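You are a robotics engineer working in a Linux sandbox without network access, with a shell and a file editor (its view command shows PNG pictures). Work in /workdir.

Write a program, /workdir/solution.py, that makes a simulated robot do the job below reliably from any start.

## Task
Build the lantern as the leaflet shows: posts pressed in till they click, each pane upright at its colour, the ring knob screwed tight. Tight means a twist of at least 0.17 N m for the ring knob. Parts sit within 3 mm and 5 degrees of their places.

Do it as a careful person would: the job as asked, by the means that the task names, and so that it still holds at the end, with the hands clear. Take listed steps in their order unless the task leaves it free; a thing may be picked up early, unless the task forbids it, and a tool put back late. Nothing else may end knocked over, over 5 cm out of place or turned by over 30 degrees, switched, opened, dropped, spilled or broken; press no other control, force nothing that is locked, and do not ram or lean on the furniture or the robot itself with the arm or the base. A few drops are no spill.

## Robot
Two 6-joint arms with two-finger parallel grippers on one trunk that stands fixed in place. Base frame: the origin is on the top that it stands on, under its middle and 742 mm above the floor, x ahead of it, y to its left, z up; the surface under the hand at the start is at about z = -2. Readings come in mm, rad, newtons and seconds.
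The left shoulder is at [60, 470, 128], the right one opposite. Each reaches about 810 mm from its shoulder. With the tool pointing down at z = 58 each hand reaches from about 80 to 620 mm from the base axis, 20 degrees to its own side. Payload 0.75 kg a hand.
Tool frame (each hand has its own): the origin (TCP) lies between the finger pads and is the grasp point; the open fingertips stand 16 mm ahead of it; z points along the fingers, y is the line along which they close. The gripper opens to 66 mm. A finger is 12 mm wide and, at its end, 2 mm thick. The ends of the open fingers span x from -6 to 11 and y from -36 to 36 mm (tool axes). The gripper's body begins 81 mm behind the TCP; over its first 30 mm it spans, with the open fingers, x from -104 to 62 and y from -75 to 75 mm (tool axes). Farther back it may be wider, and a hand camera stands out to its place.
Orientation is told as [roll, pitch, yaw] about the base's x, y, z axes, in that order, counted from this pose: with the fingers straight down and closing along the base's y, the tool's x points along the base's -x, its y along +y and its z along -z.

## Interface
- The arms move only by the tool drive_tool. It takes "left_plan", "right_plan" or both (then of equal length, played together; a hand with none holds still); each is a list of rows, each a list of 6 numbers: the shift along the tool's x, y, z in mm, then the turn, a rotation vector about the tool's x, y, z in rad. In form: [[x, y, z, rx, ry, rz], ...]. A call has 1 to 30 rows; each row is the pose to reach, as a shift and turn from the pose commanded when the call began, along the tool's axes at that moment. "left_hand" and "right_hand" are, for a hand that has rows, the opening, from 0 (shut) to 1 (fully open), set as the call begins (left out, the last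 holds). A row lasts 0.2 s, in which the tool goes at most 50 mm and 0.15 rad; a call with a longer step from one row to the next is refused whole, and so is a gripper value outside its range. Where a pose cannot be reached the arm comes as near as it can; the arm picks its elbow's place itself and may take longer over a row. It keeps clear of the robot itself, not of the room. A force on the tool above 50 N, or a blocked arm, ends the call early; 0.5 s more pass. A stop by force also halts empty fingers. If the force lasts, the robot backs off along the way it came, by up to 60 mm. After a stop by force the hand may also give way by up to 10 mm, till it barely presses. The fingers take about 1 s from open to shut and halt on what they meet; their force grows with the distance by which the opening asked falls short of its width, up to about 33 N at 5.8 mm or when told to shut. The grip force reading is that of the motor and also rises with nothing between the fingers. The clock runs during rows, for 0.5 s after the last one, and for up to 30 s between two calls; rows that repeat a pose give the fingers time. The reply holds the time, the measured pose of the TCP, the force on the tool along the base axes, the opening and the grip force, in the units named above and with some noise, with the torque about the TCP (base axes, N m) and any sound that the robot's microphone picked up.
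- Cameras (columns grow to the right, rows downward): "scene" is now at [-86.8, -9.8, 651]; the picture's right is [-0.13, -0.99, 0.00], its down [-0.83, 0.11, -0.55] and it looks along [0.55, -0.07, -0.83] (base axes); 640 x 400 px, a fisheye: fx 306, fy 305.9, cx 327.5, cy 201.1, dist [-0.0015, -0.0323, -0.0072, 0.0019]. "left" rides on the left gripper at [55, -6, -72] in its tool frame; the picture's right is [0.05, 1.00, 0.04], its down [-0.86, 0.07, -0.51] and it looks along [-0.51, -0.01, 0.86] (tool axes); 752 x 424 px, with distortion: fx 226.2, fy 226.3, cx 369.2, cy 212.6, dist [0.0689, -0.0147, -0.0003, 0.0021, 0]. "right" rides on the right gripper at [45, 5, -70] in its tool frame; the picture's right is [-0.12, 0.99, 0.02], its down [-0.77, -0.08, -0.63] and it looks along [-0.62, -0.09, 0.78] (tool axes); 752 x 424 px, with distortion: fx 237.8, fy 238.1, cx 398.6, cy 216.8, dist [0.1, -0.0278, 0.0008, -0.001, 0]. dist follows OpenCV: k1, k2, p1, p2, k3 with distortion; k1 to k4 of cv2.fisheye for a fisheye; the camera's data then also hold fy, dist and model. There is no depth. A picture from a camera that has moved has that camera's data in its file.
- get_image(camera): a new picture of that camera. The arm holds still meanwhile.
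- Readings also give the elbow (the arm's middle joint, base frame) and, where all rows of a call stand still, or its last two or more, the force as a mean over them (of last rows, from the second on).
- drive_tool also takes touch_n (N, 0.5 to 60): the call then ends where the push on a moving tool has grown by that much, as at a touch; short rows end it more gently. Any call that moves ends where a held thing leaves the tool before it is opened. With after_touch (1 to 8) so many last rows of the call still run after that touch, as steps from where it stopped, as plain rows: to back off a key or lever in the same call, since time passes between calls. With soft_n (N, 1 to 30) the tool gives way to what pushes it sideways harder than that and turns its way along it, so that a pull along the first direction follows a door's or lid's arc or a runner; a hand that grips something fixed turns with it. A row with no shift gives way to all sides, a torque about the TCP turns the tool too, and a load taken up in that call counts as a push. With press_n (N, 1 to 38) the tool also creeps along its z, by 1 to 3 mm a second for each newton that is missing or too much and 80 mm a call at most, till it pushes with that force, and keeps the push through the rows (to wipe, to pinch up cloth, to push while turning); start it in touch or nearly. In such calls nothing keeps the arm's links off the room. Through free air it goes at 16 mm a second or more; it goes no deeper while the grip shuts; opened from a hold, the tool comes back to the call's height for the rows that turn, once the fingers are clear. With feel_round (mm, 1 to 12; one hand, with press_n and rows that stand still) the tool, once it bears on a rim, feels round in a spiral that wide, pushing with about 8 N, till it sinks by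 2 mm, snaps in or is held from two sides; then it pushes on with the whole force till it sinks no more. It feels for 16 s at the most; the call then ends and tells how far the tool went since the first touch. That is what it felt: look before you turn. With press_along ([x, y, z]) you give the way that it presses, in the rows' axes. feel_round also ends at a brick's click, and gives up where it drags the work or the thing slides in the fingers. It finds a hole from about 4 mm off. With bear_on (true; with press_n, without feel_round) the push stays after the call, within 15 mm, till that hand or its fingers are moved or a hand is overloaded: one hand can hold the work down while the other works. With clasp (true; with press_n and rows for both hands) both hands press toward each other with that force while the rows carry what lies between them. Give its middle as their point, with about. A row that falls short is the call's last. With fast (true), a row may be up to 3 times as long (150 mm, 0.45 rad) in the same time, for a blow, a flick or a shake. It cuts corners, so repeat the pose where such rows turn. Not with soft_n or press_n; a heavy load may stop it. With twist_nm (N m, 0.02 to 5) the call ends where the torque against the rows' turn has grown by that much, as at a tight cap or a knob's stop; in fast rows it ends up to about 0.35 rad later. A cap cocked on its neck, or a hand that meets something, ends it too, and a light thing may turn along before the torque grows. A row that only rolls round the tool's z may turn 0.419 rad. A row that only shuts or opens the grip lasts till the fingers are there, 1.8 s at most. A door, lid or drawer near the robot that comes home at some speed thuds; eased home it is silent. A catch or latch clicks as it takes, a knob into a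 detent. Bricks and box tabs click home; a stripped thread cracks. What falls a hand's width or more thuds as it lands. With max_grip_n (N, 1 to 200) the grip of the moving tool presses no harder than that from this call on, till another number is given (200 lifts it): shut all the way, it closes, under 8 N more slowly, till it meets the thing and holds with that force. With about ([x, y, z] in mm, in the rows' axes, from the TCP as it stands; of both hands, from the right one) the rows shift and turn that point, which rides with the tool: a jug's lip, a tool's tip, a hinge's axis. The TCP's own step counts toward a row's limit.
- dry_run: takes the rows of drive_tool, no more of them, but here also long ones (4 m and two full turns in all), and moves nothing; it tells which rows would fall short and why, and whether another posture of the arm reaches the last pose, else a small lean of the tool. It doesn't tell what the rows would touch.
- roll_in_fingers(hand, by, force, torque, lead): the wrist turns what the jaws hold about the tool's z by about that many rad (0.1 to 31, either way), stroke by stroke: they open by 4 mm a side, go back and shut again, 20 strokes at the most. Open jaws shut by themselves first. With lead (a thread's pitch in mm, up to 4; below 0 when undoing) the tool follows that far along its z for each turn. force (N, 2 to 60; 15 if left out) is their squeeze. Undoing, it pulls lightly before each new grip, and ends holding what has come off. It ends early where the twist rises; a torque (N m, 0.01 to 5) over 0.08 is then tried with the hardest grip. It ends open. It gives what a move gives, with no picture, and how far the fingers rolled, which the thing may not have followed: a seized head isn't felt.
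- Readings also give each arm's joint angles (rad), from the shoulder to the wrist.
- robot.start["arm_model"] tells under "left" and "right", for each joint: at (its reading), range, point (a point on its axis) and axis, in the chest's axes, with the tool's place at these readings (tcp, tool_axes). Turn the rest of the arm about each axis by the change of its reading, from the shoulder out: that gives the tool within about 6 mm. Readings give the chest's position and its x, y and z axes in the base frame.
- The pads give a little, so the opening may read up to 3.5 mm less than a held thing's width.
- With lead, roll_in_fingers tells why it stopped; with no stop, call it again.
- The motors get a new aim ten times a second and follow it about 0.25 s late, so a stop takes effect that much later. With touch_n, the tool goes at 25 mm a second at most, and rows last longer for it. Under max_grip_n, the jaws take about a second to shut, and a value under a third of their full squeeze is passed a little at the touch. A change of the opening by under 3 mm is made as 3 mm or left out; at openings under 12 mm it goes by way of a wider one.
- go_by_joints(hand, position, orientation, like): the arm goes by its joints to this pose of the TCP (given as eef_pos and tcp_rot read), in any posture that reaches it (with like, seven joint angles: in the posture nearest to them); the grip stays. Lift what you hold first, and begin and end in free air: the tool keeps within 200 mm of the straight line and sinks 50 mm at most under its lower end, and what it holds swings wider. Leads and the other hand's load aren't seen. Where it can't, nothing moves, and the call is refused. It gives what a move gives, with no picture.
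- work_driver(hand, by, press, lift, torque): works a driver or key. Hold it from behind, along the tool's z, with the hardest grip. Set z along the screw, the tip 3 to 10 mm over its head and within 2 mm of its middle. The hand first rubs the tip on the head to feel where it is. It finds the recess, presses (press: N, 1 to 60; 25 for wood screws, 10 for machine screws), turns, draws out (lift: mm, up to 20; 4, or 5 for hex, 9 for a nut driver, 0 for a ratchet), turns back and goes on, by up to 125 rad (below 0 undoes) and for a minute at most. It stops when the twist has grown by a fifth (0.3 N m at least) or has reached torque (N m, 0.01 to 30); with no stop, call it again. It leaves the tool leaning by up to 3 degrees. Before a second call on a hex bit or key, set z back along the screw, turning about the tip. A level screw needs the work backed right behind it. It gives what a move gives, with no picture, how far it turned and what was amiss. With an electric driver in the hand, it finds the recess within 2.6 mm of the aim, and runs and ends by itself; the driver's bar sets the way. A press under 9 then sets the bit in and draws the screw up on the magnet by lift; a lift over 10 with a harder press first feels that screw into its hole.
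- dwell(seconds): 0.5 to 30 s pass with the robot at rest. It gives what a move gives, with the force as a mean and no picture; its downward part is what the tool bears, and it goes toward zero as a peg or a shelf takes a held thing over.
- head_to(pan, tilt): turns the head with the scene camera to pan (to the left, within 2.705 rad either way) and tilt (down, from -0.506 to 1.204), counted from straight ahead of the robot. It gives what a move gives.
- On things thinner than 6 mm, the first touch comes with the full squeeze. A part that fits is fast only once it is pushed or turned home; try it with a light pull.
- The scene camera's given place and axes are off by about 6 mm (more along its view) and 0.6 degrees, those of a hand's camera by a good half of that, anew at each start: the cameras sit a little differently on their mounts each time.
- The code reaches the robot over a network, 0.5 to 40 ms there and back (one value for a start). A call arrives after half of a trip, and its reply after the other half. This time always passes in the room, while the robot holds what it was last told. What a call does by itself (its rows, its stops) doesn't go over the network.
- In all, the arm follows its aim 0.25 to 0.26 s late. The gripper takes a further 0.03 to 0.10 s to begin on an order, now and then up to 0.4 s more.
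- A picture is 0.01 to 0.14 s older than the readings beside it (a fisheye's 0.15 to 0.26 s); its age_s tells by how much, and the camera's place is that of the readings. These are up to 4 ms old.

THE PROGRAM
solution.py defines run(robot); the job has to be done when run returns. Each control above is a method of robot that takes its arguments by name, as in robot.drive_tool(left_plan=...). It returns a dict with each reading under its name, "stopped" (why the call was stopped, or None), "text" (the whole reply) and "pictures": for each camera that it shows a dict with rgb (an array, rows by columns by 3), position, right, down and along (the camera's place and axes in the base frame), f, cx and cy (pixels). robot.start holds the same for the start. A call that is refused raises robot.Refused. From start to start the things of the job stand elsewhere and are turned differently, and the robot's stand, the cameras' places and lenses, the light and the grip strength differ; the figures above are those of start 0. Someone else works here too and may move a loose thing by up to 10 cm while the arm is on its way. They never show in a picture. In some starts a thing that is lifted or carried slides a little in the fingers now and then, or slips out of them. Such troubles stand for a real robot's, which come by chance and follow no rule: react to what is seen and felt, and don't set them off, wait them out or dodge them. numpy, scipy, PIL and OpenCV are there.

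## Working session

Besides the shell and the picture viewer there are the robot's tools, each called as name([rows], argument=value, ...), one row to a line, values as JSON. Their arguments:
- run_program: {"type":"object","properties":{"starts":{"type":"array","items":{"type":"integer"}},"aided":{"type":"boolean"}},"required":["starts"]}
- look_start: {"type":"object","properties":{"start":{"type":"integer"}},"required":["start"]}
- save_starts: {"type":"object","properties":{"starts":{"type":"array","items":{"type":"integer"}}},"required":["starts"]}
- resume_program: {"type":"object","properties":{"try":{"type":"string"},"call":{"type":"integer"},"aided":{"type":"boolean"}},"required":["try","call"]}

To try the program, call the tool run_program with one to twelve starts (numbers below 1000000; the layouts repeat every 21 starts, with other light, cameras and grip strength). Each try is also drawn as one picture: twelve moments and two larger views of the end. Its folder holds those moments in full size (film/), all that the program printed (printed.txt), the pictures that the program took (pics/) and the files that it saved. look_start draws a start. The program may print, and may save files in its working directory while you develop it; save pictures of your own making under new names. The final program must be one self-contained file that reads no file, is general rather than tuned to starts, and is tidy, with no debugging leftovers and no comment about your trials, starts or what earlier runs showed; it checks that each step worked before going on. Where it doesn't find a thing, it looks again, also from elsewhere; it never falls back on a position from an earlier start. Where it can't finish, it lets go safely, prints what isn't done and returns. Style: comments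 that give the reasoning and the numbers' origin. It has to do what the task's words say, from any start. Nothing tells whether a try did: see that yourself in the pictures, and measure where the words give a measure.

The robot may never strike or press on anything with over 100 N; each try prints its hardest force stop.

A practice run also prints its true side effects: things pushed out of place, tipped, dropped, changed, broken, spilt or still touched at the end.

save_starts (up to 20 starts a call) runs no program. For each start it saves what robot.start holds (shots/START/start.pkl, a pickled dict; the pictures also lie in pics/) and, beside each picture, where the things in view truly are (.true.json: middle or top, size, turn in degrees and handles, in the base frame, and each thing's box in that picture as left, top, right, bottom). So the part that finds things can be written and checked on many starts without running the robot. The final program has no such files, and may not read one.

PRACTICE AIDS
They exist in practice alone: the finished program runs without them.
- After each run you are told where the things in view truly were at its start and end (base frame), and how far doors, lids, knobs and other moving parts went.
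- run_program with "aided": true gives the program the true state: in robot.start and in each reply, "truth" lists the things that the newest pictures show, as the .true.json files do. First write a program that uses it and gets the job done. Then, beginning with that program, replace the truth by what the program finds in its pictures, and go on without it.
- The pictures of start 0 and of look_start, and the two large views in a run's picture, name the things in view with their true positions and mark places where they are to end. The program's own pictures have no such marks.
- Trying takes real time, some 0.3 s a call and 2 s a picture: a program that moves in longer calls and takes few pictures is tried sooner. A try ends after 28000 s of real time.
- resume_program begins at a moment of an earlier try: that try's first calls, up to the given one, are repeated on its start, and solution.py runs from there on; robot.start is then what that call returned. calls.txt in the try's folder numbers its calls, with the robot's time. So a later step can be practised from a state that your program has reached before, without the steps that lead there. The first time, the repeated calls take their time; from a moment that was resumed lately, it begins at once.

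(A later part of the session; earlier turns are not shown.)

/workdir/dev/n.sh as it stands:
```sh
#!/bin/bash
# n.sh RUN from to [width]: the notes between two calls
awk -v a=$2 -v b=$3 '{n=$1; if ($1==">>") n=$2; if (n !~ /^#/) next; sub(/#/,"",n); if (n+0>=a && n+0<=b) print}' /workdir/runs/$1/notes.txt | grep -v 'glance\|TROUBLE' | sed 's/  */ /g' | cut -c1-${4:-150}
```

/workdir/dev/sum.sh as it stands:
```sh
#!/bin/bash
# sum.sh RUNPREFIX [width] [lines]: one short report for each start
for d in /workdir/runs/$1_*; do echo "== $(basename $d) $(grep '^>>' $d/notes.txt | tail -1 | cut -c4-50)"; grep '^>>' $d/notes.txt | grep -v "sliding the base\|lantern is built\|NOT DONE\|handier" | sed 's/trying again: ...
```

run_program(starts=[63,64,65,66,67,68,69,70,71,72,73,74])

```text
start 63: the program ran to its end; ended at 1472 s after 784 calls; force stops 0; side effects: none; picture: runs/024_start63/film.png
truly, at the start (base frame, mm): lantern base middle [220.0, -166.0, 14.0], turned 169.0 degrees; lantern candle middle [339.0, 56.0, 30.0], turned 126.0 degrees; green pane middle [426.0, -14.0, 74.0], turned 9.0 degrees; yellow pane middle [432.0, -55.0, 74.0], turned 9.0 degrees; blue pane middle [439.0, -96.0, 74.0], turned 9.0 degrees; red pane middle [446.0, -137.0, 74.0], turned 9.0 degrees; top frame middle [251.0, 409.0, 4.0], turned 43.0 degrees; copper roof middle [370.0, -455.0, 35.0], turned -18.0 degrees; corner post middle [418.0, 310.0, 88.0], turned 83.0 degrees; corner post middle [413.0, 266.0, 88.0], turned -107.0 degrees; corner post middle [407.0, 223.0, 88.0], turned 83.0 degrees; corner post middle [402.0, 180.0, 88.0], turned 172.0 degrees; ring knob middle [233.0, 157.0, 7.0], turned -30.0 degrees; post holder middle [410.0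, 245.0, 9.0], turned -97.0 degrees; pane holder middle [436.0, -77.0, 12.0], turned -81.0 degrees; lantern leaflet middle [622.0, -1.0, 137.0], turned -86.0 degrees
truly, at the end (base frame, mm): lantern base middle [221.0, -68.0, 14.0], turned 170.0 degrees; yellow pane middle [231.0, -13.0, 89.0], turned -10.0 degrees; red pane middle [166.0, -58.0, 89.0], turned 80.0 degrees; top frame middle [221.0, -67.0, 166.0], turned 170.0 degrees; copper roof middle [220.0, -67.0, 202.0], turned 169.0 degrees; corner post middle [175.0, -4.0, 88.0], turned 81.0 degrees; corner post middle [285.0, -22.0, 88.0], turned -99.0 degrees; corner post middle [157.0, -113.0, 88.0], turned 81.0 degrees; corner post middle [267.0, -132.0, 88.0], turned 170.0 degrees; ring knob middle [220.0, -67.0, 255.0], turned 6.0 degrees; post holder middle [410.0, 245.0, 9.0], turned -97.0 degrees

start 64: the program ran to its end; ended at 754 s after 397 calls; force stops 0; side effects: none; picture: runs/024_start64/film.png
truly, at the start (base frame, mm): lantern base middle [217.0, -113.0, 14.0], turned -72.0 degrees; lantern candle middle [495.0, 283.0, 32.0], turned -132.0 degrees; green pane middle [431.0, -217.0, 80.0], turned 8.0 degrees; yellow pane middle [437.0, -263.0, 80.0], turned 8.0 degrees; blue pane middle [418.0, -126.0, 80.0], turned 8.0 degrees; red pane middle [424.0, -171.0, 80.0], turned 8.0 degrees; top frame middle [165.0, 279.0, 3.0], turned 104.0 degrees; copper roof middle [467.0, -458.0, 38.0], turned 110.0 degrees; corner post middle [385.0, 167.0, 95.0], turned 175.0 degrees; corner post middle [386.0, 119.0, 95.0], turned 91.0 degrees; corner post middle [387.0, 71.0, 95.0], turned -90.0 degrees; corner post middle [388.0, 23.0, 95.0], turned 91.0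 degrees; ring knob middle [206.0, 63.0, 6.0], turned -66.0 degrees; pane holder middle [428.0, -196.0, 11.0], turned -82.0 degrees; post holder middle [387.0, 95.0, 8.0], turned -89.0 degrees; lantern leaflet middle [610.0, -18.0, 124.0], turned -89.0 degrees
truly, at the end (base frame, mm): lantern base middle [218.0, -115.0, 14.0], turned -72.0 degrees; lantern candle middle [403.0, 374.0, 17.0], turned 140.0 degrees; green pane middle [431.0, -217.0, 80.0], turned 8.0 degrees; yellow pane middle [440.0, -262.0, 80.0], turned 8.0 degrees; blue pane middle [418.0, -126.0, 80.0], turned 8.0 degrees; red pane middle [424.0, -171.0, 80.0], turned 8.0 degrees; top frame middle [165.0, 279.0, 3.0], turned 104.0 degrees; copper roof middle [467.0, -458.0, 38.0], turned 110.0 degrees; corner post middle [179.0, -192.0, 96.0], turned -162.0 degrees; corner post middle [295.0, -154.0, 96.0], turned 109.0 degrees; corner post middle [140.0, -75.0, 96.0], turned -72.0 degrees; corner post middle [257.0, -37.0, 96.0], turned 108.0 degrees; ring knob middle [206.0, 63.0, 6.0], turned -66.0 degrees

start 65: the program ran to its end; ended at 1428 s after 801 calls; force stops 0; side effects: none; picture: runs/024_start65/film.png
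truly, at the start (base frame, mm): lantern base middle [214.0, -148.0, 13.0], turned 175.0 degrees; lantern candle middle [176.0, 11.0, 31.0], turned -14.0 degrees; green pane middle [415.0, -259.0, 77.0], turned 162.0 degrees; yellow pane middle [428.0, -220.0, 77.0], turned 162.0 degrees; blue pane middle [401.0, -301.0, 77.0], turned -18.0 degrees; red pane middle [387.0, -343.0, 77.0], turned -18.0 degrees; top frame middle [177.0, 181.0, 3.0], turned 177.0 degrees; copper roof middle [418.0, -541.0, 36.0], turned 0.0 degrees; corner post middle [443.0, 207.0, 92.0], turned 98.0 degrees; corner post middle [450.0, 161.0, 92.0], turned 98.0 degrees; corner post middle [457.0, 115.0, 92.0], turned 178.0 degrees; corner post middle [463.0, 69.0, 92.0], turned 9.0 degrees; ring knob middle [436.0, -50.0, 5.0], turned 90.0 degrees; folded red t-shirt middle [277.0, 751.0, 25.0], turned -95.0 degrees; folded grey t-shirt middle [284.0, 753.0, 5.0], turned -97.0 degrees; pane holder middle [407.0, -282.0, 11.0], turned -108.0 degrees
truly, at the end (base frame, mm): lantern base middle [214.0, -149.0, 13.0], turned 176.0 degrees; blue pane middle [273.0, -153.0, 93.0], turned -94.0 degrees; red pane middle [155.0, -145.0, 93.0], turned -94.0 degrees; top frame middle [213.0, -149.0, 176.0], turned -94.0 degrees; copper roof middle [212.0, -150.0, 215.0], turned 86.0 degrees; corner post middle [269.0, -212.0, 92.0], turned 85.0 degrees; corner post middle [151.0, -205.0, 92.0], turned 85.0 degrees; corner post middle [277.0, -94.0, 92.0], turned 175.0 degrees; corner post middle [159.0, -86.0, 92.0], turned -4.0 degrees; ring knob middle [212.0, -150.0, 272.0], turned 160.0 degrees; pane holder middle [407.0, -282.0, 11.0], turned -108.0 degrees

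start 66: the program ran to its end; ended at 1477 s after 840 calls; force stops 0; side effects: none; picture: runs/024_start66/film.png
truly, at the start (base frame, mm): lantern base middle [211.0, -162.0, 11.0], turned -72.0 degrees; lantern candle middle [211.0, 55.0, 29.0], turned 5.0 degrees; green pane middle [426.0, -148.0, 78.0], turned 9.0 degrees; yellow pane middle [447.0, -286.0, 78.0], turned 9.0 degrees; blue pane middle [440.0, -240.0, 78.0], turned 9.0 degrees; red pane middle [433.0, -194.0, 78.0], turned 9.0 degrees; top frame middle [113.0, 255.0, 0.0], turned 107.0 degrees; copper roof middle [453.0, -465.0, 35.0], turned 90.0 degrees; corner post middle [420.0, 292.0, 93.0], turned 83.0 degrees; corner post middle [414.0, 244.0, 93.0], turned 83.0 degrees; corner post middle [408.0, 195.0, 93.0], turned 83.0 degrees; corner post middle [402.0, 147.0, 93.0], turned 83.0 degrees; ring knob middle [315.0, 210.0, 3.0], turned 12.0 degrees; post holder middle [411.0, 220.0, 5.0], turned -97.0 degrees; pane holder middle [437.0, -218.0, 8.0], turned -81.0 degrees; lantern leaflet middle [628.0, 51.0, 135.0], turned -80.0 degrees
truly, at the end (base frame, mm): lantern base middle [213.0, -143.0, 11.0], turned -73.0 degrees; yellow pane middle [154.0, -162.0, 94.0], turned -73.0 degrees; blue pane middle [194.0, -84.0, 94.0], turned 17.0 degrees; red pane middle [232.0, -202.0, 94.0], turned 17.0 degrees; top frame middle [212.0, -143.0, 180.0], turned 17.0 degrees; copper roof middle [211.0, -143.0, 221.0], turned 17.0 degrees; corner post middle [253.0, -65.0, 93.0], turned 108.0 degrees; corner post middle [135.0, -102.0, 93.0], turned 108.0 degrees; corner post middle [291.0, -184.0, 93.0], turned 18.0 degrees; corner post middle [172.0, -221.0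, 93.0], turned 108.0 degrees; ring knob middle [211.0, -143.0, 281.0], turned -3.0 degrees

start 67: the program ran to its end; ended at 1480 s after 797 calls; force stops 0; side effects: none; picture: runs/024_start67/film.png
truly, at the start (base frame, mm): lantern base middle [247.0, -42.0, 15.0], turned 0.0 degrees; lantern candle middle [237.0, 91.0, 34.0], turned 95.0 degrees; green pane middle [288.0, -191.0, 82.0], turned 17.0 degrees; yellow pane middle [301.0, -235.0, 82.0], turned 17.0 degrees; blue pane middle [315.0, -279.0, 82.0], turned 17.0 degrees; red pane middle [328.0, -323.0, 82.0], turned 17.0 degrees; top frame middle [213.0, 301.0, 5.0], turned -91.0 degrees; copper roof middle [271.0, -479.0, 39.0], turned -178.0 degrees; corner post middle [437.0, 101.0, 97.0], turned 89.0 degrees; corner post middle [436.0, 53.0, 97.0], turned 7.0 degrees; corner post middle [435.0, 4.0, 97.0], turned 96.0 degrees; corner post middle [434.0, -44.0, 97.0], turned 89.0 degrees; ring knob middle [318.0, 118.0, 7.0], turned 16.0 degrees; post holder middle [435.0, 29.0, 10.0], turned -91.0 degrees; pane holder middle [309.0, -259.0, 13.0], turned -73.0 degrees; lantern leaflet middle [604.0, -185.0, 135.0], turned -92.0 degrees
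truly, at the end (base frame, mm): lantern base middle [191.0, -78.0, 15.0], turned -1.0 degrees; green pane middle [193.0, -16.0, 98.0], turned -1.0 degrees; blue pane middle [130.0, -77.0, 98.0], turned 89.0 degrees; red pane middle [252.0, -79.0, 98.0], turned -91.0 degrees; top frame middle [190.0, -79.0, 184.0], turned 178.0 degrees; copper roof middle [189.0, -80.0, 224.0], turned 88.0 degrees; corner post middle [131.0, -16.0, 98.0], turned 179.0 degrees; corner post middle [254.0, -18.0, 98.0], turned 89.0 degrees; corner post middle [128.0, -139.0, 98.0], turned 89.0 degrees; corner post middle [251.0, -141.0, 98.0], turned -2.0 degrees; ring knob middle [189.0, -80.0, 283.0], turned -18.0 degrees; pane holder middle [309.0, -259.0, 13.0], turned -73.0 degrees

start 68: the program ran to its end; ended at 1302 s after 678 calls; force stops 0; side effects: none; picture: runs/024_start68/film.png
truly, at the start (base frame, mm): lantern base middle [201.0, -107.0, 9.0], turned -177.0 degrees; lantern candle middle [304.0, 46.0, 26.0], turned 134.0 degrees; green pane middle [376.0, -233.0, 70.0], turned -2.0 degrees; yellow pane middle [374.0, -275.0, 70.0], turned -2.0 degrees; blue pane middle [373.0, -317.0, 70.0], turned -2.0 degrees; red pane middle [371.0, -360.0, 70.0], turned -2.0 degrees; top frame middle [270.0, 265.0, 0.0], turned 9.0 degrees; copper roof middle [339.0, -587.0, 31.0], turned -21.0 degrees; corner post middle [397.0, 125.0, 84.0], turned -170.0 degrees; corner post middle [400.0, 80.0, 84.0], turned 93.0 degrees; corner post middle [402.0, 36.0, 84.0], turned 93.0 degrees; corner post middle [404.0, -8.0, 84.0], turned 93.0 degrees; ring knob middle [231.0, 78.0, 2.0], turned -86.0 degrees; post holder middle [401.0, 58.0, 5.0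], turned -87.0 degrees; lantern leaflet middle [560.0, -125.0, 123.0], turned -93.0 degrees; pane holder middle [373.0, -298.0, 7.0], turned -92.0 degrees
truly, at the end (base frame, mm): lantern base middle [201.0, -107.0, 9.0], turned -177.0 degrees; yellow pane middle [198.0, -51.0, 85.0], turned 3.0 degrees; red pane middle [145.0, -110.0, 85.0], turned -87.0 degrees; top frame middle [200.0, -108.0, 164.0], turned 93.0 degrees; copper roof middle [200.0, -109.0, 201.0], turned 92.0 degrees; corner post middle [148.0, -167.0, 85.0], turned 92.0 degrees; corner post middle [254.0, -48.0, 85.0], turned 94.0 degrees; corner post middle [142.0, -54.0, 85.0], turned -177.0 degrees; ring knob middle [200.0, -109.0, 255.0], turned -104.0 degrees; pane holder middle [373.0, -298.0, 7.0], turned -92.0 degrees

start 69: the program ran to its end; ended at 876 s after 468 calls; force stops 0; side effects: none; picture: runs/024_start69/film.png
truly, at the start (base frame, mm): lantern base middle [277.0, 7.0, 15.0], turned 169.0 degrees; lantern candle middle [115.0, 57.0, 33.0], turned 125.0 degrees; green pane middle [288.0, -306.0, 81.0], turned 176.0 degrees; yellow pane middle [294.0, -219.0, 81.0], turned -4.0 degrees; blue pane middle [291.0, -261.0, 81.0], turned -4.0 degrees; red pane middle [297.0, -174.0, 81.0], turned 176.0 degrees; top frame middle [279.0, 410.0, 5.0], turned 7.0 degrees; copper roof middle [62.0, -233.0, 39.0], turned 152.0 degrees; corner post middle [455.0, 238.0, 96.0], turned -25.0 degrees; corner post middle [435.0, 195.0, 96.0], turned -124.0 degrees; corner post middle [415.0, 152.0, 96.0], turned -24.0 degrees; corner post middle [395.0, 109.0, 96.0], turned 65.0 degrees; ring knob middle [284.0, 178.0, 8.0], turned 120.0 degrees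; lantern leaflet middle [540.0, -96.0, 141.0], turned -103.0 degrees; pane holder middle [293.0, -240.0, 13.0], turned -94.0 degrees; post holder middle [425.0, 174.0, 10.0], turned -115.0 degrees
truly, at the end (base frame, mm): lantern base middle [146.0, -50.0, 15.0], turned 164.0 degrees; lantern candle middle [147.0, -51.0, 58.0], turned 76.0 degrees; green pane middle [131.0, -108.0, 97.0], turned -16.0 degrees; yellow pane middle [294.0, -219.0, 81.0], turned -4.0 degrees; blue pane middle [204.0, -66.0, 97.0], turned 74.0 degrees; red pane middle [88.0, -34.0, 97.0], turned 74.0 degrees; top frame middle [279.0, 410.0, 5.0], turned 7.0 degrees; copper roof middle [62.0, -233.0, 39.0], turned 152.0 degrees; corner post middle [104.0, 24.0, 96.0], turned 75.0 degrees; corner post middle [221.0, -8.0, 96.0], turned 165.0 degrees; corner post middle [72.0, -92.0, 96.0], turned -16.0 degrees; corner post middle [188.0, -125.0, 96.0], turned 75.0 degrees; ring knob middle [284.0, 178.0, 8.0], turned 120.0 degrees; pane holder middle [293.0, -240.0, 13.0], turned -94.0 degrees

start 70: the program ran to its end; ended at 1450 s after 789 calls; force stops 0; side effects: none; picture: runs/024_start70/film.png
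truly, at the start (base frame, mm): lantern base middle [286.0, -24.0, 7.0], turned -178.0 degrees; lantern candle middle [364.0, 225.0, 24.0], turned -31.0 degrees; green pane middle [345.0, -250.0, 70.0], turned -5.0 degrees; yellow pane middle [341.0, -293.0, 70.0], turned -5.0 degrees; blue pane middle [348.0, -206.0, 70.0], turned -5.0 degrees; red pane middle [352.0, -162.0, 70.0], turned -5.0 degrees; top frame middle [181.0, 298.0, -3.0], turned -123.0 degrees; copper roof middle [269.0, -518.0, 30.0], turned 59.0 degrees; corner post middle [435.0, 273.0, 85.0], turned 101.0 degrees; corner post middle [444.0, 228.0, 85.0], turned 99.0 degrees; corner post middle [453.0, 183.0, 85.0], turned 3.0 degrees; corner post middle [462.0, 139.0, 85.0], turned 101.0 degrees; ring knob middle [282.0, 116.0, 0.0], turned -69.0 degrees; post holder middle [449.0, 206.0, 2.0], turned -79.0 degrees; pane holder middle [346.0, -230.0, 5.0], turned -95.0 degrees; lantern leaflet middle [627.0, -88.0, 124.0], turned -90.0 degrees
truly, at the end (base frame, mm): lantern base middle [209.0, -49.0, 7.0], turned 180.0 degrees; yellow pane middle [209.0, 10.0, 86.0], turned 0.0 degrees; red pane middle [151.0, -48.0, 86.0], turned -90.0 degrees; top frame middle [208.0, -49.0, 167.0], turned -90.0 degrees; copper roof middle [207.0, -50.0, 205.0], turned 90.0 degrees; corner post middle [267.0, -107.0, 85.0], turned 90.0 degrees; corner post middle [151.0, -107.0, 85.0], turned 89.0 degrees; corner post middle [268.0, 10.0, 85.0], turned 90.0 degrees; corner post middle [151.0, 10.0, 85.0], turned 0.0 degrees; ring knob middle [207.0, -50.0, 261.0], turned -95.0 degrees; pane holder middle [346.0, -230.0, 5.0], turned -95.0 degrees

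start 71: the program ran to its end; ended at 1560 s after 796 calls; force stops 0; side effects: none; picture: runs/024_start71/film.png
truly, at the start (base frame, mm): lantern base middle [291.0, -37.0, 17.0], turned -29.0 degrees; lantern candle middle [168.0, -169.0, 34.0], turned 101.0 degrees; green pane middle [311.0, -232.0, 81.0], turned -40.0 degrees; yellow pane middle [228.0, -331.0, 81.0], turned -40.0 degrees; blue pane middle [256.0, -297.0, 81.0], turned -40.0 degrees; red pane middle [285.0, -263.0, 81.0], turned -40.0 degrees; top frame middle [266.0, 358.0, 7.0], turned -77.0 degrees; copper roof middle [305.0, -523.0, 40.0], turned 132.0 degrees; corner post middle [453.0, 242.0, 96.0], turned 81.0 degrees; corner post middle [442.0, 197.0, 96.0], turned -5.0 degrees; corner post middle [431.0, 151.0, 96.0], turned -13.0 degrees; corner post middle [420.0, 106.0, 96.0], turned 76.0 degrees; ring knob middle [304.0, 119.0, 9.0], turned -10.0 degrees; post holder middle [436.0, 174.0, 12.0], turned -104.0 degrees; lantern leaflet middle [559.0, -139.0, 142.0], turned -101.0 degrees; pane holder middle [269.0, -282.0, 15.0], turned -130.0 degrees
truly, at the end (base frame, mm): lantern base middle [231.0, -78.0, 17.0], turned -34.0 degrees; green pane middle [265.0, -29.0, 97.0], turned -35.0 degrees; blue pane middle [182.0, -45.0, 97.0], turned 55.0 degrees; top frame middle [231.0, -78.0, 179.0], turned -35.0 degrees; copper roof middle [231.0, -79.0, 218.0], turned 144.0 degrees; corner post middle [216.0, 4.0, 96.0], turned 57.0 degrees; corner post middle [149.0, -93.0, 96.0], turned 56.0 degrees; corner post middle [314.0, -63.0, 96.0], turned 56.0 degrees; corner post middle [247.0, -160.0, 96.0], turned -33.0 degrees; ring knob middle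 [231.0, -79.0, 274.0], turned 76.0 degrees; pane holder middle [269.0, -282.0, 15.0], turned -130.0 degrees

start 72: the program ran to its end; ended at 1690 s after 1001 calls; force stops 0; side effects: none; picture: runs/024_start72/film.png
truly, at the start (base frame, mm): lantern base middle [279.0, -49.0, 17.0], turned -92.0 degrees; lantern candle middle [463.0, -74.0, 36.0], turned -139.0 degrees; green pane middle [456.0, 130.0, 85.0], turned -24.0 degrees; yellow pane middle [437.0, 87.0, 85.0], turned -24.0 degrees; blue pane middle [495.0, 217.0, 85.0], turned -24.0 degrees; red pane middle [475.0, 173.0, 85.0], turned -24.0 degrees; top frame middle [299.0, 352.0, 6.0], turned 48.0 degrees; copper roof middle [152.0, -264.0, 41.0], turned 147.0 degrees; corner post middle [371.0, -265.0, 101.0], turned 62.0 degrees; corner post middle [350.0, -310.0, 101.0], turned 63.0 degrees; corner post middle [330.0, -355.0, 101.0], turned -113.0 degrees; corner post middle [309.0, -400.0, 101.0], turned -118.0 degrees; ring knob middle [255.0, 138.0, 9.0], turned 28.0 degrees; pane holder middle [465.0, 150.0, 15.0], turned -114.0 degrees; post holder middle [340.0, -332.0, 11.0], turned -115.0 degrees; lantern leaflet middle [584.0, -135.0, 123.0], turned -100.0 degrees
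truly, at the end (base frame, mm): lantern base middle [203.0, 114.0, 17.0], turned -93.0 degrees; green pane middle [267.0, 111.0, 102.0], turned -93.0 degrees; yellow pane middle [140.0, 118.0, 102.0], turned -93.0 degrees; blue pane middle [207.0, 177.0, 102.0], turned -3.0 degrees; top frame middle [204.0, 115.0, 190.0], turned -3.0 degrees; copper roof middle [205.0, 116.0, 231.0], turned 87.0 degrees; corner post middle [137.0, 54.0, 101.0], turned -93.0 degrees; corner post middle [263.0, 48.0, 101.0], turned 87.0 degrees; corner post middle [143.0, 181.0, 101.0], turned -92.0 degrees; corner post middle [269.0, 175.0, 101.0], turned -93.0 degrees; ring knob middle [205.0, 116.0, 292.0], turned -17.0 degrees; post holder middle [340.0, -332.0, 11.0], turned -115.0 degrees

start 73: the program ran to its end; ended at 1575 s after 785 calls; force stops 0; side effects: none; picture: runs/024_start73/film.png
truly, at the start (base frame, mm): lantern base middle [371.0, 17.0, 18.0], turned -80.0 degrees; lantern candle middle [186.0, -87.0, 37.0], turned 180.0 degrees; green pane middle [451.0, -212.0, 87.0], turned -3.0 degrees; yellow pane middle [448.0, -260.0, 87.0], turned -3.0 degrees; blue pane middle [455.0, -116.0, 87.0], turned -3.0 degrees; red pane middle [453.0, -164.0, 87.0], turned -3.0 degrees; top frame middle [279.0, 345.0, 7.0], turned -80.0 degrees; copper roof middle [203.0, -256.0, 43.0], turned 157.0 degrees; corner post middle [434.0, 377.0, 103.0], turned -90.0 degrees; corner post middle [432.0, 326.0, 103.0], turned 98.0 degrees; corner post middle [431.0, 276.0, 103.0], turned 88.0 degrees; corner post middle [429.0, 226.0, 103.0], turned 88.0 degrees; ring knob middle [213.0, 193.0, 10.0], turned 137.0 degrees; post holder middle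 [432.0, 301.0, 12.0], turned -92.0 degrees; pane holder middle [452.0, -190.0, 16.0], turned -93.0 degrees; lantern leaflet middle [630.0, 33.0, 133.0], turned -84.0 degrees
truly, at the end (base frame, mm): lantern base middle [187.0, -96.0, 18.0], turned -60.0 degrees; green pane middle [243.0, -64.0, 104.0], turned 120.0 degrees; yellow pane middle [132.0, -127.0, 104.0], turned 120.0 degrees; blue pane middle [155.0, -41.0, 104.0], turned 30.0 degrees; top frame middle [187.0, -95.0, 193.0], turned 120.0 degrees; copper roof middle [187.0, -96.0, 236.0], turned 29.0 degrees; corner post middle [211.0, -8.0, 104.0], turned -151.0 degrees; corner post middle [100.0, -72.0, 104.0], turned 30.0 degrees; corner post middle [275.0, -120.0, 104.0], turned 120.0 degrees; corner post middle [163.0, -184.0, 104.0], turned 30.0 degrees; ring knob middle [187.0, -96.0, 297.0], turned -26.0 degrees; post holder middle [431.0, 301.0, 12.0], turned -92.0 degrees

start 74: the program ran to its end; ended at 1623 s after 866 calls; force stops 0; side effects: none; picture: runs/024_start74/film.png
truly, at the start (base frame, mm): lantern base middle [346.0, -79.0, 13.0], turned 172.0 degrees; lantern candle middle [261.0, 88.0, 31.0], turned 74.0 degrees; green pane middle [321.0, -368.0, 78.0], turned -12.0 degrees; yellow pane middle [330.0, -324.0, 78.0], turned -12.0 degrees; blue pane middle [339.0, -280.0, 78.0], turned -12.0 degrees; red pane middle [348.0, -236.0, 78.0], turned -12.0 degrees; top frame middle [251.0, 392.0, 3.0], turned 176.0 degrees; copper roof middle [436.0, -516.0, 36.0], turned 168.0 degrees; corner post middle [356.0, 206.0, 93.0], turned -77.0 degrees; corner post middle [367.0, 160.0, 93.0], turned 103.0 degrees; corner post middle [377.0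, 114.0, 93.0], turned -173.0 degrees; corner post middle [388.0, 68.0, 93.0], turned 103.0 degrees; ring knob middle [150.0, 126.0, 5.0], turned 78.0 degrees; post holder middle [372.0, 137.0, 8.0], turned -77.0 degrees; lantern leaflet middle [549.0, 69.0, 135.0], turned -87.0 degrees; pane holder middle [334.0, -304.0, 11.0], turned -102.0 degrees
truly, at the end (base frame, mm): lantern base middle [274.0, -104.0, 13.0], turned 163.0 degrees; green pane middle [256.0, -161.0, 94.0], turned 163.0 degrees; yellow pane middle [292.0, -46.0, 94.0], turned -17.0 degrees; red pane middle [217.0, -85.0, 94.0], turned 73.0 degrees; top frame middle [273.0, -104.0, 178.0], turned -17.0 degrees; copper roof middle [271.0, -105.0, 217.0], turned -18.0 degrees; corner post middle [313.0, -179.0, 93.0], turned -107.0 degrees; corner post middle [198.0, -143.0, 93.0], turned 73.0 degrees; corner post middle [349.0, -64.0, 93.0], turned 163.0 degrees; corner post middle [234.0, -28.0, 93.0], turned -107.0 degrees; ring knob middle [271.0, -105.0, 275.0], turned -145.0 degrees; pane holder middle [334.0, -304.0, 11.0], turned -102.0 degrees
```

```bash
cd /workdir/dev; ./sum.sh 024 110 10; for s in 63 65 66 67 68 70 71 72 73 74; do echo $s $(grep ' top ' ../runs/024_start$s/notes.txt | grep '\[\[' | tail -1 | sed 's/True/T/g; s/None/-/g'| cut -c8-); done
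```

```text
== 024_start63 #784 The lantern is built.
#764 twist 0.48
== 024_start64 #397 NOT DONE: fitting the candle, fitting the 
#278 the candle is out of reach
#299 the candle is out of reach
#321 the candle is out of reach
#342 the candle is out of reach
#364 the candle is out of reach
#390 the candle is out of reach
#396 the candle is not where it was
#396 giving up: the candle is not where it was
== 024_start65 #801 The lantern is built.
#127 looking from elsewhere: no free way for the right arm
#208 the post 3 does not go all the way down
#238 looking from elsewhere: no free way for the right arm
#238 looking from elsewhere: no free way for the right arm
#779 twist 0.47
== 024_start66 #840 The lantern is built.
#243 looking from elsewhere: no free way for the right arm
#820 twist 0.45
== 024_start67 #797 The lantern is built.
#48 the roof has been moved
#775 twist 0.43
== 024_start68 #678 The lantern is built.
#654 twist 0.56
== 024_start69 #468 NOT DONE: fitting the yellow pane, fitting
#48 the ring knob has been moved
#462 the yellow pane is out of reach
#463 the yellow pane is out of reach
#464 the yellow pane is out of reach
#465 the yellow pane is out of reach
#466 the yellow pane is out of reach
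#467 the yellow pane is out of reach
#468 the yellow pane is out of reach
#468 giving up: the yellow pane is out of reach
== 024_start70 #789 The lantern is built.
#769 twist 0.43
== 024_start71 #796 The lantern is built.
#75 the base has not come along
#92 the base has not come along
#109 the base has not come along
#114 the candle has been moved
#130 the base has not come along
#244 looking from elsewhere: no free way for the right arm
#776 twist 0.48
== 024_start72 #1001 The lantern is built.
#221 the post 2 does not go in
#227 looking from elsewhere: no free way for the left arm
#227 looking from elsewhere: no free way for the left arm
#289 the post 2 does not go in
#587 the green pane has not stayed in its place
#984 twist 0.52
== 024_start73 #785 The lantern is built.
#118 the base has not come along
#134 the base has not come along
#150 looking from elsewhere: no free way for the right arm
#150 going on with one camera: the right camera cannot get a view
#766 twist 0.48
== 024_start74 #866 The lantern is built.
#425 the green pane does not go all the way down
#456 the green pane does not go all the way down
#846 twist 0.64
63 top [T, T, T, T, -, T, T] [[-0.2, -0.2, -0.5], [0.7, -0.7, -1.1]] [np.float64(0.3), np.float64(0.9), np.float64(0.4), np.float64(0.3)]
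65 top [T, T, T, -, -, -, T] [[0.6, 0.6, -0.2], [1.4, 1.2, -0.7]] [np.float64(0.2), np.float64(0.7), np.float64(0.4), np.float64(0.5)]
66 top [T, T, T, -, T, -, T] [[1.1, -1.1, 0.1], [-0.3, -2.3, -0.0]] [np.float64(0.6), np.float64(0.5), np.float64(0.9), np.float64(0.6)]
67 top [T, T, T, -, -, -, T] [[-1.1, -0.4, -0.2], [-1.8, -1.3, -0.3]] [np.float64(0.6), np.float64(0.2), np.float64(0.6), np.float64(1.0)]
68 top [T, T, T, -, T, T, T] [[0.6, 0.5, -0.4], [1.2, 1.5, -0.7]] [np.float64(0.5), np.float64(0.3), np.float64(0.4), np.float64(0.4)]
70 top [T, T, T, T, -, T, T] [[0.3, 2.1, -0.1], [1.4, 2.2, -0.4]] [np.float64(0.7), np.float64(0.7), np.float64(0.6), np.float64(1.0)]
71 top [T, T, -, T, -, T, T] [[0.5, -0.2, -0.6], [0.5, -1.2, -1.5]] [np.float64(1.2), np.float64(0.4), np.float64(0.5), np.float64(0.5)]
72 top [T, T, -, T, T, -, T] [[-0.4, 0.8, -0.2], [-1.7, 1.5, -0.5]] [np.float64(0.5), np.float64(1.0), np.float64(0.8), np.float64(0.9)]
73 top [T, T, T, T, -, -, T] [[-0.4, 0.2, 0.2], [0.1, 0.3, -1.1]] [np.float64(0.4), np.float64(0.4), np.float64(0.1), np.float64(0.3)]
74 top [T, T, T, -, T, -, T] [[1.1, 1.1, -0.1], [1.8, 1.7, -0.3]] [np.float64(0.7), np.float64(0.2), np.float64(0.7), np.float64(0.4)]
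```

```bash
cd /workdir/dev; ./n.sh 024_start64 240 310 170 | grep -v "^ *File\|^    " | head -60; cat ../src/k_reach.py
```

```text
 #242 dipped 5 [-0.23 0.11 8.91] 14.3 [ 3.4 -7.8 2.7]
 #243 down 3.4 [-0.06 0.35 2.62] [ 6.6 -16.8 2.8]
 #244 down -1.0 [0.14 0.29 1.91] [-4.3 10. 1.7]
 #245 go_by_joints heard: snap
 #245 down -3.5 [2.42 0.38 0.52] [ 3.3 -10.4 9.7]
 #247 seen [0.52 0.25 0.55] in hand [-0.61 -0.06 -0.26 -0.38 0.6 -0.04]
 #252 final True 0.49104462671093607 [ 0.08 0.14 0.3 -0.06 0.07 -0.5 ]
 #252 MARK done post 4 t=421 cpu=51
>> #255 moving the candle to a handier place
 #255 pick candle left 10.0
 #265 settled 2 0.26
 #266 gripped candle 39.6 40.94288452605102 33.1 [-0.87 0.47 2.52]
 #268 in hand [ 0.44 -0.1 -0.54 -0.81 0.2 0. ]
 #273 settled 3 0.90
 #278 pick candle left -1.9
>> #278 trying again: the candle is out of reach
>> #280 moving the candle to a handier place
 #280 pick candle left 10.0
 #288 settled 1 0.35
 #289 gripped candle 39.6 40.94742801384313 32.6 [ 1.88 -2.17 6.14]
 #291 in hand [-0.3 0.06 -1.62 0.2 -0.21 0. ]
 #294 settled 1 0.27
 #299 pick candle left -2.0
>> #299 trying again: the candle is out of reach
>> #301 moving the candle to a handier place
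 #301 pick candle left 10.0
 #310 settled 1 0.23
# ----------------------------------------------------------------------------
# Which hand takes what and how, and where the lantern has to stand for that
# ----------------------------------------------------------------------------

LIFT = 40.0  # enough to draw a post or a pane out of its holder, or the fingers off the knob's ring
EXTRA_MOVE = 0.7  # what it costs a plan to move a thing once more, against the awkwardness of its steps
STROKE = np.pi / 2  # to screw, the wrist rolls from minus this to plus this: the ring looks the same at both ends


def ease(space, q):
    """How well an arm can pass through four postures, from a grip upward: from 0 (barely) to 10.

    Joints far from their ends count, and room round the hand.
    """
    zero = space.world.state[ARM[space.hand]][ZERO]
    score = np.minimum(70 * np.minimum(leeway(q), leeway(q - zero)).min(axis=-1), 10)
    usable = score > 0
    # At the grip itself the fingertips may be all but on the table.
    gaps = space.clearance(q[usable].reshape(-1, 6)).reshape(-1, 4)
    score[usable] = np.minimum(score[usable], 2 * np.where(gaps[:, 0] > 0, gaps[:, 1:].min(axis=1) - 2, gaps[:, 0]))
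    return score


def awkwardness(score):
    """What a step of this ease costs a plan: nothing from 5 up, and more than all else if it cannot be done."""
    return max(5 - score, 0) ** 2 / 4 if score > 0 else 30


def way_out(space, tool):
    """A pose clear of the work from which the hand can go to the tool pose in a line, and back."""
    ways = unit(np.linspace(-tool[:3, 2], UP, 3))
    lines = pose(np.eye(3), ways[:, None] * np.linspace(10, 60, 6)[:, None]) @ tool
    room = np.minimum(space.room(lines), 25)
    best = np.argmax(np.minimum.accumulate(room, axis=1).sum(axis=1) + 0.5 * room[:, -1])
    return lines[best, max(np.sum(room[best] > -99) - 1, 0)]


class Move:
    """The best hand and grip to take a part from where it is to one of several goals.

    here and there hold the ease by hand, goal, spin and grip. At the goal, the part ends turned by spin.
    """

    def __init__(self, kind, scale, here, there):
        scores = np.minimum(here.max(axis=2, keepdims=True), there) + 0.01 * np.minimum(there, 10) - 0.1
        hand, self.goal, last, grip = np.unravel_index(scores.argmax(), scores.shape)
        first = here[hand, 0, :, grip].argmax()
        self.score, self.hand, self.grip = scores.max(), list(SIDE)[hand], kind.tools(scale)[first, grip]
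        self.spin = kind.spins[last] @ inv(kind.spins[first])


class Planner(Scout):
    def steps(self):
        """The parts in the leaflet's order, which has the blue and green panes before the red and yellow ones."""
        return self.posts + [self.candle] + sorted(self.panes, key=lambda pane: pane.name) + [self.frame, self.roof, self.knob]

    def wide(self, part):
        return min(part.kind.width * self.world.scale + part.kind.spare, FULL_OPENING)

    def eases(self, part, poses, rise, gone=()):
        """How well the part can be held at each pose and on its way up, by hand, pose, spin and grip."""
        tools = poses[:, None, None] @ part.kind.tools(self.world.scale)
        way = shift(z=np.array([0, 8, rise / 2, rise])) @ tools[..., None, :, :]
        spaces = [Space(self.world, hand, self.wide(part), [part, *gone], loaded=False, alone=True) for hand in SIDE]
        uprightness = 1 - 0.3 * tilt_of(tools @ FINGERS_DOWN)
        return np.array([ease(space, inverse(space.hand, way)) for space in spaces]) * uprightness

    def taking(self, part):
        return self.eases(part, self.world.pose(part)[None], LIFT)

    def fitting(self, part):
        return self.eases(part, self.world.on(part.bed, part.home @ part.kind.fits), part.kind.rise * self.world.scale)

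    def move(self, part, there):
        return Move(part.kind, self.world.scale, self.taking(part), there)

    def on_ring(self, knob):
        """The tool's pose for screwing: the fingertips meet inside the ring, 3 mm above its lowest part."""
        return knob @ shift(z=NECK_TOP * self.world.scale + 3 + FINGERTIP) @ FINGERS_DOWN

    def screwing(self):
        """The ease of screwing the knob down, and the hand that has it."""
        world, options = self.world, []
        way = shift(z=np.linspace(0, LIFT, 4)) @ self.on_ring(world.on(self.roof, self.knob.home))
        for hand, side in SIDE.items():
            q = np.repeat(inverse(hand, way)[None], 8, axis=0)
            q[..., 5] = side * np.linspace(-STROKE, STROKE + 0.6, 8)[:, None]
            options.append((ease(Space(world, hand, FULL_OPENING, [self.knob], loaded=False, alone=True), q).min(), hand))
        return max(options)

    def share_out_sockets(self):
        """Gives each post its socket, the farthest first, so that the arm never reaches over a post."""
        world = self.world
        shoulder = min(SHOULDER.values(), key=lambda T: gap(T, world.pose(self.post_holder))[0])
        free = [seat for seat in POST_SEATS if all(gap(seat, post.home)[0] > 1 for post in self.posts if post.parent is self.base)]
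        free.sort(key=lambda seat: -gap(shoulder, world.on(self.base, seat))[0])
        for post, seat in zip([post for post in self.posts if post.parent is not self.base], free):
            post.home = seat

    def gaps_round(self, part, seats):
        """For the robot's stand (None) and each thing on the table, its gap to the part at each of the seats."""
        world = self.world
        balls = carried(shift(z=world.table) @ seats @ sized(part.kind.lies[0], world.scale), shape_balls(part.shape, world.scale))
        gaps = {thing: shape_gap(balls, thing.shape, world.pose(thing), world.size(thing))
                for thing in world.known() if thing is not part and thing.parent is None}
        return {None: shape_gap(balls, STAND_SHAPE, np.eye(4), 1.0), **gaps}

    def step_ease(self, count, seat, gone):
        """The ease of the step that follows so many others, if the base stood at the seat and some parts were gone."""
        world, steps = self.world, self.steps()
        with world.supposing():
            world.put(self.base, None, seat, np.zeros(6))
            self.share_out_sockets()
            for part in gone:
                part.known = False
            for part in steps[:count]:
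                world.put(part, part.bed, part.home, np.zeros(6))
            if count == len(steps):
                return self.screwing()[0]
            part = steps[count]
            there = self.fitting(part)
            if part.kind in (POST, PANE):
                return self.move(part, there).score
            # The other parts can be set down on the way, to change hands or grip.
            return min(there.max(), self.taking(part).max() if part.known else 10)

    def building_site(self):
        """The path along which to slide the base so that all steps are within easy reach, and the parts in its way.

        The path is None if the base had best stay. Sites are tried from near to far, each only till
        it is worse than the best so far. The step that ruled out one site is tried first on the next.
        """
        world, now = self.world, self.world.pose(self.base)
        x, y, yaw = combinations(np.arange(-260, 261, 20), np.arange(-260, 261, 20), np.array([0, -12, 12, -24, 24]) * DEG)
        costs = np.hypot(x, y) / 150 + abs(yaw) + EXTRA_MOVE * ((x != 0) | (y != 0) | (yaw != 0))
        best, least, here, shares = None, np.inf, self.taking(self.base), np.linspace(0, 1, 9)[1:]
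        built = world.whole(self.base)[1:]
        counts = list(range(len(built), len(self.steps()) + 1))
        for i in np.argsort(costs):
            if costs[i] >= least:
                break
            path = standing(now[0, 3] + shares * x[i], now[1, 3] + shares * y[i], 0, yaw_of(now) + shares * yaw[i])
            in_way = [thing for thing, gaps in self.gaps_round(self.base, path).items() if costs[i] and np.any(gaps < 4 + 10 * shares)]
            cost = costs[i] + sum(EXTRA_MOVE if thing and thing.kind else np.inf for thing in in_way)
            for count in list(counts):
                if cost < least:
                    cost += awkwardness(self.step_ease(count, path[-1], in_way))
                    counts.insert(0, counts.pop(counts.index(count)))
            if costs[i] and cost < least:
                there = self.eases(self.base, shift(z=world.table) @ path[3::4], LIFT, in_way + built).min(axis=1, keepdims=True)
                cost += awkwardness(Move(BASE, world.scale, here, there).score)
            if cost < least:
                best, least = (path if costs[i] else None, in_way), cost
        note('site', least, place_of(now), None if best[0] is None else place_of(best[0][-1]), [t.name for t in best[1]])
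        return best

    def stopover(self, part, path=None):
        """A free seat on the table to which the part can be taken, and from there into the lantern.

        Returns the ease of it all, the first move and the seat. The base's path, if it has one ahead, stays free.
        """
        world, here, count = self.world, self.taking(part), 1500
        # The table, 1260 by 740 mm, reaches at least 120 mm beyond this patch.
        seats = world.table_end @ standing(RANDOM.uniform(-1080, -200, count), RANDOM.uniform(-390, -60, count), 0,
                                           RANDOM.uniform(-np.pi, np.pi, count))
        poses = shift(z=world.table) @ seats @ sized(part.kind.lies[0], world.scale)
        gaps = list(self.gaps_round(part, seats).values())
        for seat in () if path is None else path:
            gaps.append(shape_gap(carried(poses, shape_balls(part.shape, world.scale)), BASE.shape, shift(z=world.table) @ seat, world.scale))
        # Small parts would fit into the top frame, where the fingers have no room.
        gaps.append(gap(poses, world.pose(self.frame))[0] - 60 + 200 * (part is self.frame))
        room, best = np.minimum(np.min(gaps, axis=0), 70), (0, None, None)
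        for i in np.argsort(0.05 * norm(place_of(seats) - [250, 0, 0]) - room)[:60]:
            first = Move(part.kind, world.scale, here, self.eases(part, poses[i:i + 1], LIFT))
            if room[i] < 15 or first.score <= best[0]:
                continue
            with world.supposing():
                if path is not None:
                    world.put(self.base, None, path[-1], np.zeros(6))
                    for earlier in self.steps()[:self.steps().index(part)]:
                        world.put(earlier, earlier.bed, earlier.home, np.zeros(6))
                world.put(part, None, seats[i], np.zeros(6), part.kind.lies[0])
                score = min(first.score, max(self.move(part, self.fitting(part)).score, 0.1))
            if score > best[0]:
                best = score, first, seats[i]
            if score > 5:
                break
        return best
```

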